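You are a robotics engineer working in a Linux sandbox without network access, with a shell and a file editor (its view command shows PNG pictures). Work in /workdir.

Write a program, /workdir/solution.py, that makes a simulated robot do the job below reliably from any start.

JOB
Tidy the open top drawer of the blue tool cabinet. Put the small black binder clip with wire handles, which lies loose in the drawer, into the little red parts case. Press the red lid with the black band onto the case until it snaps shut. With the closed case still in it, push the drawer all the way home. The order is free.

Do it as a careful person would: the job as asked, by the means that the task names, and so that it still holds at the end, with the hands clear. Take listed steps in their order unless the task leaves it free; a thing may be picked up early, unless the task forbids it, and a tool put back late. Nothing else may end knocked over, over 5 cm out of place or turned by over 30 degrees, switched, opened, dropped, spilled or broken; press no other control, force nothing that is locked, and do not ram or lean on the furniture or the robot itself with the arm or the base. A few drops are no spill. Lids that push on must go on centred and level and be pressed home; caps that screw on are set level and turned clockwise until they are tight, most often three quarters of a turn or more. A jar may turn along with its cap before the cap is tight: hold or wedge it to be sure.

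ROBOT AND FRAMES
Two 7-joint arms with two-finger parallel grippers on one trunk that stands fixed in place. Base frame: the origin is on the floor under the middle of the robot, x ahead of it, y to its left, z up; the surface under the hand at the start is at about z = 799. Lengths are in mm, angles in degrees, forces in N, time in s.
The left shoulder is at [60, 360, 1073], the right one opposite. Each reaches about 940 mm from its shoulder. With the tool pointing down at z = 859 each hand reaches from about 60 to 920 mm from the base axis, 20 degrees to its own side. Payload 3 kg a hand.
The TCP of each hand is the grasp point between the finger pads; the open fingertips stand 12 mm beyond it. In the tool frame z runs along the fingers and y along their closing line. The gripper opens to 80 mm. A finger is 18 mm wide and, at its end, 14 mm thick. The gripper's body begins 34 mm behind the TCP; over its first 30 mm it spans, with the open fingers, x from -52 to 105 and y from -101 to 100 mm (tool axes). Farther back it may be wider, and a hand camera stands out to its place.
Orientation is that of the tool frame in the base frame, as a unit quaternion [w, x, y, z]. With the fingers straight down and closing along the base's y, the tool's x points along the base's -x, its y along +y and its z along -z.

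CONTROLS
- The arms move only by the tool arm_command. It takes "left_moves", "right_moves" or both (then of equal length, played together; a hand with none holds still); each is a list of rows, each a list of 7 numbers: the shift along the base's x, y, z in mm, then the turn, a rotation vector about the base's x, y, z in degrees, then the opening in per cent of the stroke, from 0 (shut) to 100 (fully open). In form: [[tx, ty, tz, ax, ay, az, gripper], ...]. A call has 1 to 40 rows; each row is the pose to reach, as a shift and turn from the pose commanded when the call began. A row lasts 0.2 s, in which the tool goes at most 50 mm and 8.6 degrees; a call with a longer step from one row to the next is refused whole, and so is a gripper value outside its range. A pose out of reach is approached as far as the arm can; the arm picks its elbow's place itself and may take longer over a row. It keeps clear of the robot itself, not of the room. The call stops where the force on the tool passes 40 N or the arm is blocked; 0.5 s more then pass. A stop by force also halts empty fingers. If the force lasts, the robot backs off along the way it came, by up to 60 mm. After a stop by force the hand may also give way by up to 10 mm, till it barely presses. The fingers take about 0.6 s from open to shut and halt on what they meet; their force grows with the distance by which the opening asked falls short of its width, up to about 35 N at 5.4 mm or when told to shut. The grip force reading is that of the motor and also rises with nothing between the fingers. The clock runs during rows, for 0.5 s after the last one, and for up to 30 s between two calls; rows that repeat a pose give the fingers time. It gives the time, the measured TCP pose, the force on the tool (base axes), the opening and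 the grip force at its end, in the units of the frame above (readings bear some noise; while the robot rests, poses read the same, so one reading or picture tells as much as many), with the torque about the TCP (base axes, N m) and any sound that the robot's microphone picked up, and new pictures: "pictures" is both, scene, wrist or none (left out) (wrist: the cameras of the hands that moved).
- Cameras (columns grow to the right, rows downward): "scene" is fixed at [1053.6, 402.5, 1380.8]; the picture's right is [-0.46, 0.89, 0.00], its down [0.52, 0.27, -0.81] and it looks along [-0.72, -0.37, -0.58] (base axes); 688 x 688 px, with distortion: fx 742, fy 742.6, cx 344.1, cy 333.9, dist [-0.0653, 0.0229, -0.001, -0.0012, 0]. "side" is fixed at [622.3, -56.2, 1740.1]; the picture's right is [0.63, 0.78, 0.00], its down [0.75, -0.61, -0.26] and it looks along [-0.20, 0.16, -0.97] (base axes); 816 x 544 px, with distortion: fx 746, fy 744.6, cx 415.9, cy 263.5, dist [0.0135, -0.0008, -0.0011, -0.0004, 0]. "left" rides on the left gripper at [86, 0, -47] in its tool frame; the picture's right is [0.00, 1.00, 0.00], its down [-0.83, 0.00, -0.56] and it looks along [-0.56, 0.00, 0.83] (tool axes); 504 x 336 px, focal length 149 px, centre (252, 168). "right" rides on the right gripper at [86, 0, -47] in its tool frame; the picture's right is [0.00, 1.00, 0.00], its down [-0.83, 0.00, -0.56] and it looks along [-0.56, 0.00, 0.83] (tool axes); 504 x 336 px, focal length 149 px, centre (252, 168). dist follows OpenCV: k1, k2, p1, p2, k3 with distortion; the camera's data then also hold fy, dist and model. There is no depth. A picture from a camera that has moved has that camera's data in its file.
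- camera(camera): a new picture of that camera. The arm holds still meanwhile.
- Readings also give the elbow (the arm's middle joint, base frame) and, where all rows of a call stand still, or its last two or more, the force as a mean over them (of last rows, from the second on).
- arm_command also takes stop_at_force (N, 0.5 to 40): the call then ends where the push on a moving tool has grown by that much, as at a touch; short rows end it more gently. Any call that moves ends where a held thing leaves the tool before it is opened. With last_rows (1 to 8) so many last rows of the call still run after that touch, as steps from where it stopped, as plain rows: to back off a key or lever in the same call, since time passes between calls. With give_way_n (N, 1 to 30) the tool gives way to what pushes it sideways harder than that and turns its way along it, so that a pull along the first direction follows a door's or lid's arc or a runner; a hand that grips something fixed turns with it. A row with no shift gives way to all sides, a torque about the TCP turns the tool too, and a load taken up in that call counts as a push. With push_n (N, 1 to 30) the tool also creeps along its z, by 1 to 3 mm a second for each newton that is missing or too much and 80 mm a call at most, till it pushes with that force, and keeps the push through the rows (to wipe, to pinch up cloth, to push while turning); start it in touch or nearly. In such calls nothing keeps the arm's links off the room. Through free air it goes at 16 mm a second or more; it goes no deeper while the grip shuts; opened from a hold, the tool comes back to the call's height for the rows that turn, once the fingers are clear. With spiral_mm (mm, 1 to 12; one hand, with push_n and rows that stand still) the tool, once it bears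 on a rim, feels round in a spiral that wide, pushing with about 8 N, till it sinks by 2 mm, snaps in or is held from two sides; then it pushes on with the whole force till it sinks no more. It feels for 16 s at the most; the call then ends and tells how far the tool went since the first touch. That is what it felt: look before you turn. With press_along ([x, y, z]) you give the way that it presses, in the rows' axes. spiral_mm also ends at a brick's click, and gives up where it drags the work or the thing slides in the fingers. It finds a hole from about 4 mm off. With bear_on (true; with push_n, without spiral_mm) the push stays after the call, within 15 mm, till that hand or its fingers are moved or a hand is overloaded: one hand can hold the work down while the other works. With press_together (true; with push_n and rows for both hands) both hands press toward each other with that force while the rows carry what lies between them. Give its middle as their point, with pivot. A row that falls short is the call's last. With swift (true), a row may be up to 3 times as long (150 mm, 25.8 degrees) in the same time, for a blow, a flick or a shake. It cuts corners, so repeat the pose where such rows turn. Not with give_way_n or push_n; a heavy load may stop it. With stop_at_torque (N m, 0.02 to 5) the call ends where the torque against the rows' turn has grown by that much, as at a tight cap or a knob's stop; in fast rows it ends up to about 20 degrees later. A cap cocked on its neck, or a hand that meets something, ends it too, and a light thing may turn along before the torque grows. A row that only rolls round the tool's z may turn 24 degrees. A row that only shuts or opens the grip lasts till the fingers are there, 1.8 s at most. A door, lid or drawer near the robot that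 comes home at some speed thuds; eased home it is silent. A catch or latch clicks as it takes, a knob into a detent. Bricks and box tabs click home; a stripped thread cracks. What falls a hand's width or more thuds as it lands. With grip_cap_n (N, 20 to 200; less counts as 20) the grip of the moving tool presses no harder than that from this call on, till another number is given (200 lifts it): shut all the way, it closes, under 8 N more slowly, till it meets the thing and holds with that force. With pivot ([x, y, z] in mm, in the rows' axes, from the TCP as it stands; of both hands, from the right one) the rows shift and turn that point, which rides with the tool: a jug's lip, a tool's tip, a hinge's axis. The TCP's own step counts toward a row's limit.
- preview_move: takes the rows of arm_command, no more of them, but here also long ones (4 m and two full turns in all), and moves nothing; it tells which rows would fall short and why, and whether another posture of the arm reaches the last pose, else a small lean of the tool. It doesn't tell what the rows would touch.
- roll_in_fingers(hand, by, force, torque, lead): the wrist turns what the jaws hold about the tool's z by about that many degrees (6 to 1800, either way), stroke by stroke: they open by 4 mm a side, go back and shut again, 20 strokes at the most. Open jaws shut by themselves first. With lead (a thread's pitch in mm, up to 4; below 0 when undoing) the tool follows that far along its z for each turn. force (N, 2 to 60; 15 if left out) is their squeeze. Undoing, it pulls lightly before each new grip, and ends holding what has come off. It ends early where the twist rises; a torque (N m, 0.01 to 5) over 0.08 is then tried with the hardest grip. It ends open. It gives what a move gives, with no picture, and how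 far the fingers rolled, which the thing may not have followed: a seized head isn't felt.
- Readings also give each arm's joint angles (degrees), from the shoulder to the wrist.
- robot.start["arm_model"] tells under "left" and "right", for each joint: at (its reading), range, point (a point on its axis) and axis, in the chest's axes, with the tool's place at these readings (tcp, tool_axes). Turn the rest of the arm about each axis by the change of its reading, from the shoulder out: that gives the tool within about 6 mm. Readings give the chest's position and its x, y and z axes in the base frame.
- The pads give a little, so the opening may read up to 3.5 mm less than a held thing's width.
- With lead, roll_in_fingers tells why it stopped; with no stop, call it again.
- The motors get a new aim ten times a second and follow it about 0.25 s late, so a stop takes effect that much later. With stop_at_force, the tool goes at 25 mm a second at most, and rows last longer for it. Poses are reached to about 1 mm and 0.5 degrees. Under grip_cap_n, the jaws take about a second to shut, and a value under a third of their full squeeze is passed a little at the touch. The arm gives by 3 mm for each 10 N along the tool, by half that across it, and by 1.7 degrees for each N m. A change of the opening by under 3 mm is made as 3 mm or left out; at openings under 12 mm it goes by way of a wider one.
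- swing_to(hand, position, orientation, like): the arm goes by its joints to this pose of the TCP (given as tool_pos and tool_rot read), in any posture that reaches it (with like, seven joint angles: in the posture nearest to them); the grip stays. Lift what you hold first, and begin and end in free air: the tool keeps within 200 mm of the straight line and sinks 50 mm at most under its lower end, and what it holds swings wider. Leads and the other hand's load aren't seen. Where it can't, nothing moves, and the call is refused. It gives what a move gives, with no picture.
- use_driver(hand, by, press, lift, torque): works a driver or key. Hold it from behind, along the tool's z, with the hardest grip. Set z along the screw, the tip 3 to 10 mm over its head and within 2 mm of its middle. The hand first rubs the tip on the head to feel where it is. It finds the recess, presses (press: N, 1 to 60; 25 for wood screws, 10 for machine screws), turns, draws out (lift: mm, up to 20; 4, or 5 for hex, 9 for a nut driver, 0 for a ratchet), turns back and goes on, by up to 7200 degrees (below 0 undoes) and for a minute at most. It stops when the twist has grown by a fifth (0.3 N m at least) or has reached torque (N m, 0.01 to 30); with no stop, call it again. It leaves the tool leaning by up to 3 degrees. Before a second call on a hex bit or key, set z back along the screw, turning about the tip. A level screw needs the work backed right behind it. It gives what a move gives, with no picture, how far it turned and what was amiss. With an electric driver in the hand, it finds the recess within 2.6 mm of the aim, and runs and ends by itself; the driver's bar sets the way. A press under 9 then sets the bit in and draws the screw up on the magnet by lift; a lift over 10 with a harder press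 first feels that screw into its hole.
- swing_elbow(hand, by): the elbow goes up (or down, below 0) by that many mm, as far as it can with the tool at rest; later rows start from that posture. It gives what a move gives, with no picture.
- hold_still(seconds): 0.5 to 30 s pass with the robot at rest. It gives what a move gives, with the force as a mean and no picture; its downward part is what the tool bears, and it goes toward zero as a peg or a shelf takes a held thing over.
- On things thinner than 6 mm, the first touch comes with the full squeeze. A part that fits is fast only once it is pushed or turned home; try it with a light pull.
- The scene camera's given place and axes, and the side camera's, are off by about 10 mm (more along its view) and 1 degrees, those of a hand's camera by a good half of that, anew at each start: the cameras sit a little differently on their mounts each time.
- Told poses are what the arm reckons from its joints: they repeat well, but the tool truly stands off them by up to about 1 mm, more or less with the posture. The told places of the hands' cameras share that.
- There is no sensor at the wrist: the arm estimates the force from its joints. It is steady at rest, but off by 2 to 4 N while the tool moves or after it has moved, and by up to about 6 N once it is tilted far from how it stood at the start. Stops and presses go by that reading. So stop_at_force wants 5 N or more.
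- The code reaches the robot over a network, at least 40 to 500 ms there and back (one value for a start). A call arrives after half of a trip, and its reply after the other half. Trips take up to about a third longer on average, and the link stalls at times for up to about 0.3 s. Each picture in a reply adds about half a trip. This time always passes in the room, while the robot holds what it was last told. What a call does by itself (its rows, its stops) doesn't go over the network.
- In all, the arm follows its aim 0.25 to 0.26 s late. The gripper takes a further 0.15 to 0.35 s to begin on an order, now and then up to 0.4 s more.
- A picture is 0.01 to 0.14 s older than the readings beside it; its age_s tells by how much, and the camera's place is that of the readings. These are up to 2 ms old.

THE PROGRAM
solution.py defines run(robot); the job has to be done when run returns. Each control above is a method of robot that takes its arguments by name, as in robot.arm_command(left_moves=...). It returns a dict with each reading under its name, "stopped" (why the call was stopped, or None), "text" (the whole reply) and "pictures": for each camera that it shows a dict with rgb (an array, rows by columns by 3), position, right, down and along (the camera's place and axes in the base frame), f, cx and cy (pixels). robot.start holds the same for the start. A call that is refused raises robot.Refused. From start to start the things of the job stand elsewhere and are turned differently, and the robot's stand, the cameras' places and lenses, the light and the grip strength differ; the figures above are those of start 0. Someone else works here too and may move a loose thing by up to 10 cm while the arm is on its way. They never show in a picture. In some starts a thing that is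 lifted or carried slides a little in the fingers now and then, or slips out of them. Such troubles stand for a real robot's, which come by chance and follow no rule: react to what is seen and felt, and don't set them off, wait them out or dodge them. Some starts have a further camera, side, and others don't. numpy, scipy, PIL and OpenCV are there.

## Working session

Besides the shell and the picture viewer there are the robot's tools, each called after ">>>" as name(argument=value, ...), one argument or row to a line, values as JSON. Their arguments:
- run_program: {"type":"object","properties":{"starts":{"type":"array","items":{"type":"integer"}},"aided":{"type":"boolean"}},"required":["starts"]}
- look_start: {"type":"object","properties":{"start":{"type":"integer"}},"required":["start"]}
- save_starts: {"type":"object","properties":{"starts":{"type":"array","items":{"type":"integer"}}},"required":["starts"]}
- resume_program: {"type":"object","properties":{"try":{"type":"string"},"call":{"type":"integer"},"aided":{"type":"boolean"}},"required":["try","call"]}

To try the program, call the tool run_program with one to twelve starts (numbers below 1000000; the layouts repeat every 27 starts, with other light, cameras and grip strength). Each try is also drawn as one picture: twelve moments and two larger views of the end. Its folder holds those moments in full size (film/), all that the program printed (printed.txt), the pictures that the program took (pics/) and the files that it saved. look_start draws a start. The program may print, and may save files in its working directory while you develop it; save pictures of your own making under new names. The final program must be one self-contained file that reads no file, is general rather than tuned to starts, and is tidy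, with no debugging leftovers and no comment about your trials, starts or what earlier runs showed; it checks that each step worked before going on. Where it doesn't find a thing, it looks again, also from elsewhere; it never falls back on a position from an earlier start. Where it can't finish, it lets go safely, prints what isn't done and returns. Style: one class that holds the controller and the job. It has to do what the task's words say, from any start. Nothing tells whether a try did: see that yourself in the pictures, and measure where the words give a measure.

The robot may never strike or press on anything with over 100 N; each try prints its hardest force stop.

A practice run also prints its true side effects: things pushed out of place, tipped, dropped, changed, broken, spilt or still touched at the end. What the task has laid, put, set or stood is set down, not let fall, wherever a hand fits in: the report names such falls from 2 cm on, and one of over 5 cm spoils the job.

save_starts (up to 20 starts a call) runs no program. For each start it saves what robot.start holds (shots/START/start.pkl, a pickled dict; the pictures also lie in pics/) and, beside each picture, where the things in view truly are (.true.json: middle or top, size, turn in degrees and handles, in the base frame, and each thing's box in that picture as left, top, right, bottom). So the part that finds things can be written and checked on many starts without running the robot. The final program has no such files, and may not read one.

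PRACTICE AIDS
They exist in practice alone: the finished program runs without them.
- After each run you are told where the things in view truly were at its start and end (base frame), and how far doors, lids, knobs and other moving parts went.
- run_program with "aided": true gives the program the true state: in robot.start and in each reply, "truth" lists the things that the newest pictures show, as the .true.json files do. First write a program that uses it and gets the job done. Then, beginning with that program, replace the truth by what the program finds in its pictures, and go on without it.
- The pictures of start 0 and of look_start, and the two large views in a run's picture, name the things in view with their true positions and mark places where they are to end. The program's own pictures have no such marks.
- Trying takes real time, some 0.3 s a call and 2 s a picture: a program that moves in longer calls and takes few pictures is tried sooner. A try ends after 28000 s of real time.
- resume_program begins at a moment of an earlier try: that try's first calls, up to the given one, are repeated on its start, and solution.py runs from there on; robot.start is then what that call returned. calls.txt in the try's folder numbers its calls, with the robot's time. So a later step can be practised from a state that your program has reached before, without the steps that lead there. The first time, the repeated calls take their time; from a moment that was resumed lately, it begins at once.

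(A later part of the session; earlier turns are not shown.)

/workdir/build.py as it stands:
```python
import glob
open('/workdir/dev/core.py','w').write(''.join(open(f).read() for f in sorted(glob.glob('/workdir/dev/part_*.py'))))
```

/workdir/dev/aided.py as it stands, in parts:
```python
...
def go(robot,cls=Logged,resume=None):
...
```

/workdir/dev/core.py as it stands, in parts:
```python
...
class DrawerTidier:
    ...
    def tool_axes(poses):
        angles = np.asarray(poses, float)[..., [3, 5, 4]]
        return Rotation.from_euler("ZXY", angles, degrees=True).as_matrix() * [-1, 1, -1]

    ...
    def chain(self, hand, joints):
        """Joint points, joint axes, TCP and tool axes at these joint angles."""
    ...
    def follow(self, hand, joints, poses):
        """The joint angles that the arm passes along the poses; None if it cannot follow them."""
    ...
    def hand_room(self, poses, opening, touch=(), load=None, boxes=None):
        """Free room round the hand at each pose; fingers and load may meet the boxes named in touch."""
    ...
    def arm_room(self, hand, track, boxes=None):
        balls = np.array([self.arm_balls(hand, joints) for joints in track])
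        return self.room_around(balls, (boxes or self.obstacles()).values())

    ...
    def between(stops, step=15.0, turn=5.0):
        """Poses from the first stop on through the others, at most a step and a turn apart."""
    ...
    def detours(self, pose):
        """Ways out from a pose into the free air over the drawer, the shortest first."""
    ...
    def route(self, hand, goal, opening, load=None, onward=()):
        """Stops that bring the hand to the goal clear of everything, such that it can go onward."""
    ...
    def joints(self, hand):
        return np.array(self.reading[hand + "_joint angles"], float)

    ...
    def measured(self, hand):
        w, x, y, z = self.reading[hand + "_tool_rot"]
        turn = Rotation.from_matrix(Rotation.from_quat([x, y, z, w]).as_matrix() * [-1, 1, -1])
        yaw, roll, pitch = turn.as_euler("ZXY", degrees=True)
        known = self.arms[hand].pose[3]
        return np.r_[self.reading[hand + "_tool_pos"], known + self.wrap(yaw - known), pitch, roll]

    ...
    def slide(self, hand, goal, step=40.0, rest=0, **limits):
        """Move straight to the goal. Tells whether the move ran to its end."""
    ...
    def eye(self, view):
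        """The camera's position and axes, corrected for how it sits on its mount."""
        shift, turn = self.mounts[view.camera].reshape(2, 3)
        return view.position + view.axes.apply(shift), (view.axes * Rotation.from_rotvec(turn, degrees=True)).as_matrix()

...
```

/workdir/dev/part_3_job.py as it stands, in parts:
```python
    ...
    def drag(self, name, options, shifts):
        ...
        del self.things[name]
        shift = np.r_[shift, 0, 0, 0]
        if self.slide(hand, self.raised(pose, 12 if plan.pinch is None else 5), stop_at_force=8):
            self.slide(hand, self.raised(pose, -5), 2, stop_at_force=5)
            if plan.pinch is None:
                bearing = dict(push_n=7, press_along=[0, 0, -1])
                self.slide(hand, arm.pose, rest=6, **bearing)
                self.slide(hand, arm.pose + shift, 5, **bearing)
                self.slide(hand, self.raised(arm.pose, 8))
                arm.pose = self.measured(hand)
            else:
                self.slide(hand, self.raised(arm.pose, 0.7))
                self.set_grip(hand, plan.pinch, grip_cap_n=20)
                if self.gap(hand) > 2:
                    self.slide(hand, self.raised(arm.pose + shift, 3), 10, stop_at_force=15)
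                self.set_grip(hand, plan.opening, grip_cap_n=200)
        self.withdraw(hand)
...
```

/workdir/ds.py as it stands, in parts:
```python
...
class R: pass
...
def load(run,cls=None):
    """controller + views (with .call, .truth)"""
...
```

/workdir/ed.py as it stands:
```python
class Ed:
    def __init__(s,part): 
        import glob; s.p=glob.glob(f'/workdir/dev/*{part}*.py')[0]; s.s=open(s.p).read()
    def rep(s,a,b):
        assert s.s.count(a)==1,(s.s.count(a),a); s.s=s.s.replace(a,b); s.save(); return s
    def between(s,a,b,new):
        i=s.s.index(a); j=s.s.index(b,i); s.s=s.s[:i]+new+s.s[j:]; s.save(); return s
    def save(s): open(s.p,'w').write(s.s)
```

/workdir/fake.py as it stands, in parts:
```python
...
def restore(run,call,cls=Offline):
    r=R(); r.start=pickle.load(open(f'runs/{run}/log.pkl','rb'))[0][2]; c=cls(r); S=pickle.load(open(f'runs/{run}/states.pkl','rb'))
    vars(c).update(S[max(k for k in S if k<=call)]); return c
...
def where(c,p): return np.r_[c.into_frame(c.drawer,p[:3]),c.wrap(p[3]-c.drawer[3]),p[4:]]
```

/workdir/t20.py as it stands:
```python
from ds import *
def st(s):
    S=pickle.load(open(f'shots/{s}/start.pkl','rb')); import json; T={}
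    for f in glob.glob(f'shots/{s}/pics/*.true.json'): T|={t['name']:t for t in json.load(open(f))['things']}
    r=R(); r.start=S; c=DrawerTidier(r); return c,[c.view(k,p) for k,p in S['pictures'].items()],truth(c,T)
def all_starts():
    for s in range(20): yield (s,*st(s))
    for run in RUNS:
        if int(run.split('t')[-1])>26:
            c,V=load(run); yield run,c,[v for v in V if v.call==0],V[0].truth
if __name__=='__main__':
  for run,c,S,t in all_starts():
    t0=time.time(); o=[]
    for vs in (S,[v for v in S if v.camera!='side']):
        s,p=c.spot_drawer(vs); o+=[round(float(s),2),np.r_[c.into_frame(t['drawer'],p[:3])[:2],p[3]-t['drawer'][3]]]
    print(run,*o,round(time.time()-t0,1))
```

```bash
cd /workdir && sed -i 's/self.slide(hand, self.raised(arm.pose, 8))/self.slide(hand, self.raised(arm.pose, 10))/' dev/part_3_job.py && python3 build.py && cat > t46.py <<'E'
from fake import *
c=restore('022_start12',63)
h='left'; a=c.arms[h]
print(a.pose,c.joints(h),where(c,a.pose)); print(a.range.T)
side=1
for (x, y, z), turn in product(((270, 540, 1130), (200, 620, 1130), (330, 450, 1130)), (0, -60, 60)):
    goal = np.array([x, side * y, z, side * 30 - 20 + turn, 0, 0], float)
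    d=c.follow(h,c.joints(h),c.between([a.pose,goal]))
    print(goal, d is not None, c.hand_room(c.between([a.pose,goal]),80).min(), c.route(h,goal,80))
for w in c.detours(a.pose)[1:]:
    tr=c.follow(h,c.joints(h),c.between([a.pose,*w]))
    print(c.hand_room(c.between([a.pose,*w]),80).min(), tr is not None and c.arm_room(h,tr).min())
E
python3 t46.py
```

```text
[ 589.   134.1  922.9 -185.1  -15.     0. ] [-122.   -28.4  139.7  107.7   23.8   67.2 -178.6] [  74.3   62.   922.9 -140.   -15.     0. ]
[[-164.  -99. -164.    6. -164.  -33. -209.]
 [ 164.   99.  164.  174.  164.  179.  119.]]
[ 270.  540. 1130.   10.    0.    0.] False -4.019329655428962 None
[ 270.  540. 1130.  -50.    0.    0.] False -3.6100956667863073 None
[ 270.  540. 1130.   70.    0.    0.] False -5.0436132199458825 None
[ 200.  620. 1130.   10.    0.    0.] False -6.863878135606001 None
[ 200.  620. 1130.  -50.    0.    0.] False -4.4090281560982945 None
[ 200.  620. 1130.   70.    0.    0.] False -5.629304410179316 None
[ 330.  450. 1130.   10.    0.    0.] False -2.0868141135975975 None
[ 330.  450. 1130.  -50.    0.    0.] False -0.9096289554693158 None
[ 330.  450. 1130.   70.    0.    0.] False -1.693193919920077 None
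36.76740947597648 127.52118532843173
33.70480755459908 167.18593853213136
36.4805440324371 166.78185038135715
36.4805440324371 86.16239307360456
39.89968301258522 152.00409089550604
25.624666124625083 171.33710619399105
12.741781715380382 174.11899897374244
```

```bash
cd /workdir && cat > solution.py <<'E'
import sys; sys.path.insert(0,'/workdir/dev')
import aided
from aided import *
class C(aided.Logged):
    def follow2(self, hand, joints, poses, m=0):
        low, high = self.arms[hand].range.T + [[m], [-m]]
        for pose, goal in zip(poses, self.tool_axes(poses)):
            points, axes, tcp, tool = self.chain(hand, joints)
            error = np.r_[(pose[:3] - tcp) / 1000, np.cross(tool.T, goal.T).sum(0) / 2]
            J = np.r_[np.cross(axes, (tcp - points) / 1000).T, axes.T]
            step = np.degrees(J.T @ np.linalg.solve(J @ J.T + 1e-5 * np.eye(6), error))
            J = J*((joints+step>low)&(joints+step<high))
            step = np.degrees(J.T @ np.linalg.solve(J @ J.T + 1e-5 * np.eye(6), error))
            joints = joints + step
        return joints
    def run(s):
        h='left'; a=s.arms[h]
        goal=np.array([270,540,1130,10,0,0.])
        stops=[a.pose,*s.detours(a.pose)[6],goal]
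        P=s.between(stops,50,20); j=s.joints(h); last=a.pose
        for p in P:
            j=s.follow2(h,j,s.between([last,p],8,3)); last=p
            ok=s.slide(h,p); print(ok,s.joints(h),j,(s.measured(h)-p).round())
def run(robot): aided.go(robot,C,resume=('022_start12',63))
E
```

```text
(no output)
```

>>> resume_program(
  try="022_start12",
  call=63,
)

```text
start 12: the program ran to its end; ended at 190 s after 13 calls; force stops 0; side effects: none; picture: runs/024_start12/film.png
truly, at the start (base frame, mm): binder clip middle [558.0, 136.0, 807.0], turned -43.0 degrees; red fuse case middle [654.0, 45.0, 819.0], turned -15.0 degrees; top tool cabinet drawer middle [566.0, 70.0, 841.0], slid to 330.0 (shut 0.0, open 375.0); lab oven heat dial middle [593.0, -183.0, 1032.0], turned to 0.0 degrees (shut 0.0, open 270.0); fuse case lid middle [481.0, -57.0, 806.0], turned 45.0 degrees; lab oven door middle [716.0, -85.0, 1315.0], turned to 0.0 degrees (shut 0.0, open 110.0)
truly, at the end (base frame, mm): binder clip middle [560.0, 136.0, 807.0], turned -43.0 degrees; red fuse case middle [654.0, 45.0, 819.0], turned -15.0 degrees; top tool cabinet drawer middle [566.0, 70.0, 841.0], slid to 330.0 (shut 0.0, open 375.0)
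truly, parts that move: top tool cabinet drawer slides from 0 (shut) to 375 (open) mm: 330 at the start, 330 to 330 on the way, 330 at the end; lab oven heat dial turns from 0 (shut) to 270 (open) degrees: 0 at the start, 0 to 0 on the way, 0 at the end; lab oven door turns from 0 (shut) to 110 (open) degrees: 0 at the start, 0 to 0 on the way, 0 at the end
True [-150.7   81.8  139.   149.5  -42.3  104.6   19.6] [-163.2   71.9  142.7  151.   -35.4   95.5    9.6] [-1.  0.  0.  0. -0. -0.] | setbacks 0 leant 0 cpu 0 s
```

```bash
cd /workdir && cat runs/024_start12/log.txt; cd dev; python3 - <<'E'
import pickle,glob,numpy as np
np.set_printoptions(precision=0,suppress=True,linewidth=200)
for d in sorted(glob.glob('../runs/022_*')+glob.glob('../runs/018_*')):
    L=pickle.load(open(d+'/log.pkl','rb'))
    print(d[8:],*[ (J:=np.array([r[h+'_joint angles'] for n,k,r,T in L if h+'_joint angles' in r]))[:,[0,2,4]].min(0).tolist()+J[:,[0,2,4]].max(0).tolist() for h in('left','right')])
E
```

```text
True [-117.1  -20.1  135.1  112.4   18.7   66.7 -176. ] [-117.9  -20.   136.1  112.2   18.1   66.8 -175.8] [-1.  0. -0.  0. -0.  0.]
True [-115.1  -10.7  133.8  115.7   11.3   67.1 -171.7] [-114.4  -10.9  133.2  115.6   11.1   67.1 -171.7] [-0.  0. -0.  0. -0.  0.]
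True [-111.2   -1.2  131.2  117.9    3.2   68.4 -166.4] [-112.1   -1.3  132.1  117.7    3.1   68.7 -166.5] [-0. -0. -1.  0.  0.  0.]
True [-114.9   10.1  133.6  126.    -3.6   66.6 -144.3] [-114.3   10.3  133.1  126.    -4.    66.7 -144.2] [ 0.  0.  0.  0. -0.  0.]
True [-122.    20.5  138.   133.8   -9.4   65.4 -123.2] [-121.    20.3  137.3  133.4   -9.7   65.9 -123.2] [-1.  1.  0.  0. -0.  0.]
True [-128.5   29.4  141.2  140.   -13.9   66.  -103.8] [-129.5   28.8  142.2  139.8  -13.4   66.1 -104.3] [-0.  0. -0.  0. -0.  0.]
True [-131.3   39.6  140.8  145.1  -20.8   68.6  -82.3] [-138.5   36.1  146.8  145.1  -15.5   67.3  -87.2] [-1.  1. -0.  0.  0.  0.]
True [-134.9   49.   140.8  149.   -26.3   72.8  -62.9] [-147.7   42.6  150.9  149.4  -16.7   69.4  -71.7] [-1. -0. -0.  0.  0.  0.]
True [-137.    58.4  139.8  151.1  -31.7   79.5  -43.8] [-156.7   48.2  154.2  152.4  -17.1   72.2  -57.7] [-0. -0. -0. -0.  0.  0.]
True [-139.3   67.4  139.3  152.4  -36.2   86.9  -25.4] [-163.2   53.7  154.7  154.1  -19.1   76.   -43.1] [-1.  0. -0.  0. -0.  0.]
True [-142.5   74.1  139.3  152.5  -39.1   93.6   -9.1] [-163.2   60.6  150.3  154.2  -25.2   82.1  -24.8] [-0.  0. -1.  0. -0.  0.]
True [-145.1   79.7  139.2  151.3  -41.6  100.7    6.6] [-163.2   66.7  146.2  153.1  -30.6   88.8   -7.2] [-1. -1.  0. -0. -0.  0.]
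True [-150.7   81.8  139.   149.5  -42.3  104.6   19.6] [-163.2   71.9  142.7  151.   -35.4   95.5    9.6] [-1.  0.  0.  0. -0. -0.]
018_start10 [-16.8, -32.2, -40.1, 78.1, 24.2, 22.6] [-17.3, -31.3, -27.7, 48.3, 25.3, 26.2]
018_start11 [-32.1, -31.8, -31.9, 44.4, 25.2, 53.7] [-33.1, -18.2, -16.4, 16.9, 33.2, 26.9]
018_start4 [-18.4, -80.7, -25.7, 110.3, 18.9, 44.1] [-23.7, -25.6, -51.4, 46.1, 51.6, 48.5]
018_start5 [-27.9, -122.1, -32.1, 155.0, 57.0, 47.9] [-22.4, -124.6, -60.2, 151.4, 30.4, 56.5]
018_start8 [-26.8, -90.4, -28.5, 146.1, 28.1, 50.2] [-20.5, -21.8, -25.3, 38.7, 29.9, 20.8]
018_start9 [-32.0, -8.3, -48.7, 25.5, 41.8, 55.3] [-20.3, -26.2, -22.6, 32.6, 28.5, 5.8]
022_start12 [-151.1, -71.5, -87.6, 94.8, 146.8, 59.8] [-24.3, -52.3, -43.9, 86.1, 32.4, 40.1]
022_start13 [-30.4, -31.3, -49.9, 52.2, 40.2, 28.0] [-38.7, -19.2, -26.9, 30.3, 39.1, 19.2]
022_start14 [-27.3, -10.1, -29.3, 31.2, 28.8, 46.9] [-31.8, -18.6, -15.6, 17.5, 31.7, 26.9]
022_start16 [-28.8, -39.7, -39.1, 80.4, 39.9, 38.1] [-35.5, -17.2, -18.4, 12.7, 36.0, 26.4]
022_start17 [-31.7, -120.4, -80.3, 156.0, 23.5, 19.2] [-23.7, -49.1, -43.5, 95.8, 57.7, 37.5]
022_start18 [-25.2, -21.0, -16.2, 63.6, 27.4, 21.7] [-15.0, -23.2, -42.6, 70.4, 20.3, 49.0]
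022_start19 [-31.3, -62.6, -32.6, 90.9, 28.2, 57.4] [-32.0, -32.5, -29.2, 50.5, 32.0, 44.2]
022_start32 [-24.2, -64.4, -48.9, 98.0, 21.3, 53.5] [-26.0, -34.7, -45.2, 63.8, 36.4, 52.7]
022_start34 [3.3, -119.7, -72.9, 153.1, 22.7, 53.0] [-115.1, -17.7, -25.6, 36.5, 139.4, 78.7]
022_start37 [-17.1, -30.1, -42.2, 72.5, 24.2, 21.8] [-19.6, -30.5, -26.8, 45.8, 26.6, 26.4]
```

```bash
cd /workdir && cat t20.py | head -30; cat > t47.py <<'E'
from t20 import *
import glob
D=[]
for d in sorted(glob.glob('runs/022_*')+glob.glob('runs/018_*')+glob.glob('runs/017_*')+glob.glob('runs/024_*')):
    L=pickle.load(open(d+'/log.pkl','rb')); last=L[0][2]
    if 'arm_model' not in last: 
        continue
    if d.startswith('runs/024'): model=None
    st0={k:v for k,v in L[0][2].items() if k!='pictures'}
    for n,k,r,T in L[1:]:
        if 'left_tool_pos' not in r: continue
        if n=='arm_command' and not r['stopped'] and not d.startswith('runs/024'):
            h='left' if 'left_moves' in k else 'right'
            D.append((st0,h,np.array(last[h+'_joint angles']),np.array(r[h+'_joint angles']),np.array(k[h+'_moves']),r['time']-last['time'],k.get('stop_at_force')))
        last=r
pickle.dump(D,open('moves.pkl','wb')); print(len(D))
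E
python3 t47.py
```

```text
from ds import *
def st(s):
    S=pickle.load(open(f'shots/{s}/start.pkl','rb')); import json; T={}
    for f in glob.glob(f'shots/{s}/pics/*.true.json'): T|={t['name']:t for t in json.load(open(f))['things']}
    r=R(); r.start=S; c=DrawerTidier(r); return c,[c.view(k,p) for k,p in S['pictures'].items()],truth(c,T)
def all_starts():
    for s in range(20): yield (s,*st(s))
    for run in RUNS:
        if int(run.split('t')[-1])>26:
            c,V=load(run); yield run,c,[v for v in V if v.call==0],V[0].truth
if __name__=='__main__':
  for run,c,S,t in all_starts():
    t0=time.time(); o=[]
    for vs in (S,[v for v in S if v.camera!='side']):
        s,p=c.spot_drawer(vs); o+=[round(float(s),2),np.r_[c.into_frame(t['drawer'],p[:3])[:2],p[3]-t['drawer'][3]]]
    print(run,*o,round(time.time()-t0,1))
2832
```

```bash
cd /workdir && cat > t48.py <<'E'
from t20 import *
D=pickle.load(open('moves.pkl','rb'))
C={}
def ctl(st0):
    if id(st0) not in C:
        r=R(); r.start=st0|{'pictures':{}}; C[id(st0)]=DrawerTidier(r)
    return C[id(st0)]
def sim(c,h,j,rows,m,k,mode):
    low,high=c.arms[h].range.T
    _,_,p0,R0=c.chain(h,j); last=np.zeros(6)
    for row in rows:
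        n=int(np.ceil(max(np.linalg.norm(row[:3]-last[:3])/15,Rotation.magnitude(Rotation.from_rotvec(row[3:6],degrees=True)*Rotation.from_rotvec(last[3:],degrees=True).inv())*57.3/5,1)))
        if np.linalg.norm(row[3:6]-last[3:])>30: n=1
        for i in range(1,n+1):
            x=last+(row[:6]-last)*i/n if np.linalg.norm(row[3:6]-last[3:])<30 else row[:6]
            goal=Rotation.from_rotvec(x[3:],degrees=True).as_matrix()@R0
            points,axes,tcp,tool=c.chain(h,j)
            e=np.r_[(p0+x[:3]-tcp)/1000,np.cross(tool.T,goal.T).sum(0)/2]
            J=np.r_[np.cross(axes,(tcp-points)/1000).T,axes.T]
            P=J.T@np.linalg.inv(J@J.T+1e-5*np.eye(6))
            g=np.maximum(low+m-j,0)-np.maximum(j-high+m,0)
            j=j+np.degrees(P@e)+(np.eye(7)-P@J)@g*(k if mode==0 else k/n)
        last=row[:6]
    return j
near=[d for d in D if min((d[3]-ctl(d[0]).arms[d[1]].range[:,0]).min(),(ctl(d[0]).arms[d[1]].range[:,1]-d[3]).min())<35 and abs(d[3]-d[2]).max()>10]
print(len(near))
near=near[::max(1,len(near)//100)]
for m,k,mode in [(0,0,0)]+[(m,k,mode) for m in(20,25,30,35) for k in(.1,.3,.8) for mode in(1,)]:
    E=np.array([abs(sim(ctl(s),h,j0,rows,m,k,mode)-j1).max() for s,h,j0,j1,rows,dt,sf in near])
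    print(m,k,mode,np.percentile(E,[50,80,95,100]).round(1))
E
python3 t48.py
```

```text
743
0 0 0 [0.7 1.2 2.8 7.9]
20 0.1 1 [0.7 1.3 2.8 7.9]
20 0.3 1 [0.7 1.3 3.4 7.8]
20 0.8 1 [ 0.8  1.7  3.5 11.8]
25 0.1 1 [0.7 1.4 3.3 7.8]
25 0.3 1 [0.7 1.6 4.5 8.8]
25 0.8 1 [ 1.   2.7  7.3 17.8]
30 0.1 1 [0.7 1.5 3.5 7.8]
30 0.3 1 [ 1.   2.5  7.7 11.7]
30 0.8 1 [ 1.5  4.1 12.  22.7]
35 0.1 1 [0.8 1.9 4.6 7.8]
35 0.3 1 [ 1.1  3.2 10.1 14.5]
35 0.8 1 [ 1.9  6.9 15.8 24.1]
```

```bash
cd /workdir && cat >> t48.py <<'E'
E
python3 - <<'E'
import re
s=open('/workdir/t48.py').read()
s=s[:s.index('near=[')]+'''near=[d for d in D if max(abs(d[3][[0,2]]).max(),abs(d[2][[0,2]]).max())>128 and abs(d[3]-d[2]).max()>5]
print(len(near))
np.set_printoptions(precision=0,suppress=True,linewidth=200)
for s,h,j0,j1,rows,dt,sf in near[:50]:
    print(h[0],len(rows),j0,j1,(j1-sim(ctl(s),h,j0,rows,0,0,0))[[0,2]],(j1-sim(ctl(s),h,j0,rows,25,.3,1))[[0,2]])
'''
open('/workdir/t49.py','w').write(s)
E
python3 t49.py
```

```text
137
r 24 [  1. -28.  71. 162.  16.  21.  57.] [-91. -24. 128. 130.  12.  18.  32.] [ 1. -1.] [ 1. -1.]
r 10 [-96. -26. 132. 126.  14.  19.  29.] [-104.  -29.  137.  120.   16.   21.   26.] [-1.  1.] [-1.  1.]
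r 4 [-105.  -30.  137.  119.   16.   22.   25.] [-92. -25. 129. 129.  13.  18.  31.] [ 1. -1.] [ 1. -1.]
l 24 [ 19. -74. -38. 151. -36.  97.  11.] [131. -49. -89. 129. -46.  66. -85.] [ 0. -0.] [ 0. -1.]
l 3 [131. -49. -89. 129. -46.  66. -85.] [ 149.  -54.  -98.  115.  -48.   72. -102.] [-0.  0.] [-0.  0.]
l 3 [ 149.  -54.  -98.  115.  -48.   72. -102.] [ 152.  -57. -105.  119.  -54.   65. -100.] [-0.  0.] [-0. -0.]
l 5 [ 156.  -61. -112.  118.  -60.   60.  -98.] [ 152.  -58. -106.  118.  -55.   64. -100.] [ 0. -0.] [ 1. -2.]
l 13 [ 152.  -58. -106.  118.  -55.   64. -100.] [ 142.  -43. -112.  127.  -49.   41.  -28.] [-0.  0.] [ 1. -2.]
l 3 [ 145.  -45. -116.  126.  -52.   39.  -26.] [ 140.  -42. -110.  127.  -47.   42.  -29.] [ 0. -0.] [ 1. -1.]
l 2 [ 140.  -42. -110.  127.  -47.   42.  -29.] [ 151.  -38. -114.  120.  -45.   52.  -17.] [ 0. -0.] [ 0. -1.]
l 18 [ 151.  -38. -114.  120.  -45.   52.  -17.] [ 130.  -52.  -96.  131.  -63.   62. -128.] [ 0. -0.] [ 0. -1.]
l 24 [ 130.  -52.  -96.  131.  -63.   62. -128.] [ 29. -70. -38. 158. -35.  87. -16.] [-0.  0.] [-1.  1.]
l 4 [ 125.  -19.  -95.  132.   -6.   68. -144.] [ 133.  -22. -104.  139.  -10.   58. -141.] [-0.  0.] [-0.  0.]
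l 3 [ 133.  -22. -104.  139.  -10.   58. -141.] [ 141.  -26. -113.  139.  -15.   53. -138.] [ 0. -0.] [ 0. -0.]
l 22 [ 146.  -31. -119.  139.  -19.   50. -136.] [ 155.  -51. -122.  111.  -32.   67. -130.] [-6.  7.] [ 2. -3.]
l 4 [ 155.  -51. -122.  111.  -32.   67. -130.] [ 152.  -46. -117.  111.  -28.   71. -131.] [-0.  0.] [ 2. -2.]
l 9 [ 152.  -46. -117.  111.  -28.   71. -131.] [ 117.  -30.  -83.  143.  -25.   56. -124.] [-0.  0.] [-1.  1.]
l 5 [ 111.  -21.  -82.  139.  -12.   54. -120.] [ 130.  -20. -101.  144.  -13.   43. -120.] [-1.  1.] [-1.  1.]
l 4 [ 130.  -20. -101.  144.  -13.   43. -120.] [ 111.  -21.  -81.  139.  -11.   54. -120.] [ 0. -0.] [ 0. -0.]
r 14 [ 29. -81. -41. 150. -42. 104.  59.] [ 138.  -34. -110.  128.  -44.   48.   74.] [-1.  1.] [-1.  2.]
r 5 [ 138.  -34. -110.  128.  -44.   48.   74.] [ 147.  -42. -118.  112.  -46.   55.   70.] [-0.  0.] [ 0. -0.]
r 4 [ 150.  -45. -124.  116.  -52.   48.   74.] [ 145.  -40. -117.  117.  -46.   52.   72.] [-0.  0.] [ 1. -1.]
r 17 [ 145.  -40. -117.  117.  -46.   52.   72.] [134. -52. -98. 123. -60.  65. -32.] [-0. -0.] [-0. -0.]
r 3 [134. -52. -98. 123. -60.  65. -32.] [ 138.  -54. -101.  117.  -60.   66.  -35.] [ 0. -0.] [ 0. -0.]
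r 24 [ 138.  -54. -101.  117.  -60.   66.  -35.] [ 37. -72. -42. 156. -39.  90.  41.] [ 0. -0.] [-0.  0.]
r 22 [ 20. -75. -39. 151. -37.  98.  53.] [ 151.  -44. -114.  124.  -52.   36.   -9.] [-0.  1.] [ 1. -1.]
r 22 [ 151.  -44. -114.  124.  -52.   36.   -9.] [ 19. -74. -39. 151. -37.  97.  52.] [ 0. -0.] [-1.  0.]
l 18 [  91.   21.  -59.  125.   24.   46. -103.] [146.  49. -90. 129.  43.  46.  32.] [-0. -0.] [-0. -0.]
l 4 [144.  48. -86. 130.  45.  42.  31.] [139.  50. -78. 131.  50.  37.  30.] [ 0. -0.] [ 0. -0.]
l 8 [139.  50. -78. 131.  50.  37.  30.] [131.  49. -75. 127.  49.  36.  27.] [-0.  0.] [-0.  0.]
l 11 [131.  49. -75. 127.  49.  36.  27.] [108.  53. -68. 111.  50.  39.  19.] [ 0. -0.] [ 0. -0.]
l 20 [ -62.   51.   94.  119.  -42.   85. -133.] [-140.   71.  142.  150.  -36.   95.  -28.] [ 8. -4.] [ 7. -3.]
l 11 [-140.   71.  142.  150.  -36.   95.  -29.] [-110.  -33.  128.  100.    1.   76.  -56.] [-0.  0.] [-0.  1.]
l 5 [-110.  -33.  128.  100.    1.   76.  -56.] [-114.  -42.  134.  103.    6.   66.  -56.] [-0.  0.] [-0.  0.]
l 17 [-117.  -48.  137.  102.    9.   61.  -55.] [-129.  -62.  140.   73.   12.   73.  -58.] [ 1. -1.] [ 1. -1.]
l 4 [-129.  -62.  140.   73.   12.   73.  -58.] [-129.  -57.  138.   74.   10.   77.  -59.] [-1.  1.] [-1.  1.]
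l 12 [-129.  -57.  138.   74.   10.   77.  -59.] [-94. -24. 119. 129.  31.  28.  -2.] [-0.  0.] [-0.  0.]
l 24 [-94. -24. 119. 129.  31.  28.  -2.] [-122.  -28.  139.  109.   27.   66. -168.] [ 12. -13.] [ 5. -5.]
l 2 [-122.  -28.  139.  109.   27.   66. -168.] [-122.  -28.  140.  108.   24.   67. -179.] [ 1. -1.] [ 0. -1.]
l 3 [-122.  -28.  140.  108.   24.   67. -179.] [-122.  -27.  138.  110.   29.   66. -164.] [-0.  1.] [-0.  1.]
l 24 [-122.  -27.  138.  110.   29.   66. -164.] [-84. -38. 106. 127.  52.  38.  -9.] [ 0. -0.] [ 0. -0.]
l 24 [-50.  42.  77. 126. -43.  43. -32.] [-129.   67.  131.  157.  -41.   78.  -30.] [ 0. -1.] [-0. -0.]
l 14 [-129.   67.  131.  157.  -41.   78.  -30.] [-151.   81.  139.  149.  -42.  104.  -41.] [ 0. -0.] [-2.  0.]
l 20 [-151.   81.  139.  149.  -42.  104.  -41.] [ -59.   66.   99.  117.  -53.   95. -126.] [-0. -0.] [0. 0.]
l 20 [ -59.   67.   99.  117.  -53.   96. -125.] [-151.   82.  139.  150.  -42.  105.  -41.] [ 1. -0.] [ 1. -0.]
l 20 [-150.   82.  139.  150.  -42.  105.  -41.] [-25.  34.  60. 107. -45.  71. -36.] [0. 0.] [ 2. -2.]
l 20 [ -51.   38.   83.  120.  -44.   63. -131.] [-140.   71.  142.  150.  -36.   95.  -28.] [ 9. -4.] [ 7. -3.]
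l 9 [-140.   71.  142.  150.  -36.   95.  -28.] [-64.  11.  87. 118. -19.  66. -58.] [ 3. -3.] [ 3. -3.]
l 12 [-72.  27. 101. 132. -32.  58. -37.] [-149.   83.  139.  150.  -43.  106.  -40.] [ 0. -0.] [-0. -0.]
l 14 [-150.   82.  139.  150.  -43.  105.  -40.] [-54.  58.  88. 117. -47.  69. -71.] [-0.  0.] [-0.  0.]
```

```bash
cd /workdir && cat > t50.py <<'E'
from fake import *
c=restore('022_start17',140)
L=pickle.load(open('runs/022_start17/log.pkl','rb'))
for i in range(141,156):
    n,k,r,T=L[i]
    if 'left_tool_pos' in r: print(i,n,np.array(r['left_tool_pos']),np.array(r['left_joint angles']),r['left_grip_width'])
E
python3 t50.py
python3 - <<'E'
from ed import Ed
e=Ed('1_robot')
e.between('''        """The joint angles that the arm passes along''','''    def room_around''','''        """The joint angles that the arm passes along the poses; None if it cannot follow them."""
        low, high = self.arms[hand].range.T + [[8], [-8]]
        low[3] = 40
        low, high = np.minimum(low, joints - 1), np.maximum(high, joints + 1)

        def solve(matrix):
            step = np.degrees(matrix.T @ np.linalg.solve(matrix @ matrix.T + 1e-5 * np.eye(6), error))
            return step, (joints + step >= low) & (joints + step <= high)

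        track = []
        for pose, goal in zip(poses, self.tool_axes(poses)):
            points, axes, tcp, tool = self.chain(hand, joints)
            error = np.r_[(pose[:3] - tcp) / 1000, np.cross(tool.T, goal.T).sum(0) / 2]
            jacobian = np.r_[np.cross(axes, (tcp - points) / 1000).T, axes.T]
            step, within = solve(jacobian)
            if within[0] != within[2]:  # a shoulder joint at its stop leaves its share to the others
                step, within = solve(jacobian * within)
            if abs(step).max() > 16 or not within.all():
                return None
            joints = joints + step
            track.append(joints)
        return track

''')
E
python3 build.py; python3 t46.py | head -12
```

```text
142 arm_command [ 268.9  539.9 1129.7] [ 19.4 -73.8 -38.4 150.7 -36.9  97.4  11.4] 80.0
143 arm_command [ 269.3  540.1 1129.3] [ 19.3 -73.8 -38.3 150.7 -36.9  97.3  11.4] 80.0
144 arm_command [ 538.1  109.7 1009.2] [123.  -43.5 -89.1 122.9 -38.9  62.1 -59.2] 58.0
145 arm_command [602.1  46.6 879. ] [ 150.4  -54.6 -114.3  107.8  -49.1   54.5  -56.6] 58.0
147 arm_command [602.3  46.8 844.7] [ 152.3  -57.3 -117.6  107.4  -52.    51.8  -55.7] 58.0
149 arm_command [601.7  46.8 814.6] [ 153.9  -59.7 -120.3  106.6  -54.4   49.7  -55. ] 58.0
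150 arm_command [602.1  47.  814.9] [ 153.9  -59.7 -120.3  106.6  -54.4   49.7  -55.1] 31.3
151 arm_command [602.3  47.6 870.1] [ 150.8  -55.1 -115.3  107.8  -49.8   53.5  -56.4] 31.3
152 hold_still [602.3  47.6 869.8] [ 150.9  -55.1 -115.3  107.8  -49.8   53.5  -56.4] 31.3
153 arm_command [602.6  46.1 837.2] [ 152.9  -57.8 -118.4  107.1  -52.4   51.2  -55.6] 31.3
154 arm_command [602.5  47.2 815.6] [ 154.   -59.6 -120.4  106.6  -54.2   49.7  -55.2] 31.3
155 arm_command [602.5  47.3 815.4] [ 154.   -59.6 -120.4  106.6  -54.2   49.6  -55.2] 58.3
[ 589.   134.1  922.9 -185.1  -15.     0. ] [-122.   -28.4  139.7  107.7   23.8   67.2 -178.6] [  74.3   62.   922.9 -140.   -15.     0. ]
[[-164.  -99. -164.    6. -164.  -33. -209.]
 [ 164.   99.  164.  174.  164.  179.  119.]]
[ 270.  540. 1130.   10.    0.    0.] True -4.019329655428962 [array([ 525.4,  197.8, 1010. , -185.1,  -15. ,    0. ]), array([ 270.,  540., 1130.,   10.,    0.,    0.])]
[ 270.  540. 1130.  -50.    0.    0.] True -3.6100956667863073 [array([ 525.4,  197.8, 1010. , -185.1,  -15. ,    0. ]), array([ 270.,  540., 1130.,  -50.,    0.,    0.])]
[ 270.  540. 1130.   70.    0.    0.] True -5.0436132199458825 [array([ 525.4,  197.8, 1010. , -185.1,  -15. ,    0. ]), array([ 270.,  540., 1130.,   70.,    0.,    0.])]
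[ 200.  620. 1130.   10.    0.    0.] False -6.863878135606001 None
[ 200.  620. 1130.  -50.    0.    0.] False -4.4090281560982945 None
[ 200.  620. 1130.   70.    0.    0.] False -5.629304410179316 None
[ 330.  450. 1130.   10.    0.    0.] False -2.0868141135975975 None
[ 330.  450. 1130.  -50.    0.    0.] True -0.9096289554693158 [array([ 525.4,  197.8, 1010. , -185.1,  -15. ,    0. ]), array([ 330.,  450., 1130.,  -50.,    0.,    0.])]
[ 330.  450. 1130.   70.    0.    0.] False -1.693193919920077 None
```

```bash
cd /workdir && python3 - <<'E'
from ed import Ed
e=Ed('1_robot')
e.rep('''            if within[0] != within[2]:  # a shoulder''','''            if within.sum() == 6 and within[0] != within[2]:  # a shoulder''')
E
python3 build.py; cat > solution.py <<'E'
import sys; sys.path.insert(0,'/workdir/dev')
import aided
def run(robot): aided.go(robot)
E
cp solution.py stub.py
```

```text
(no output)
```

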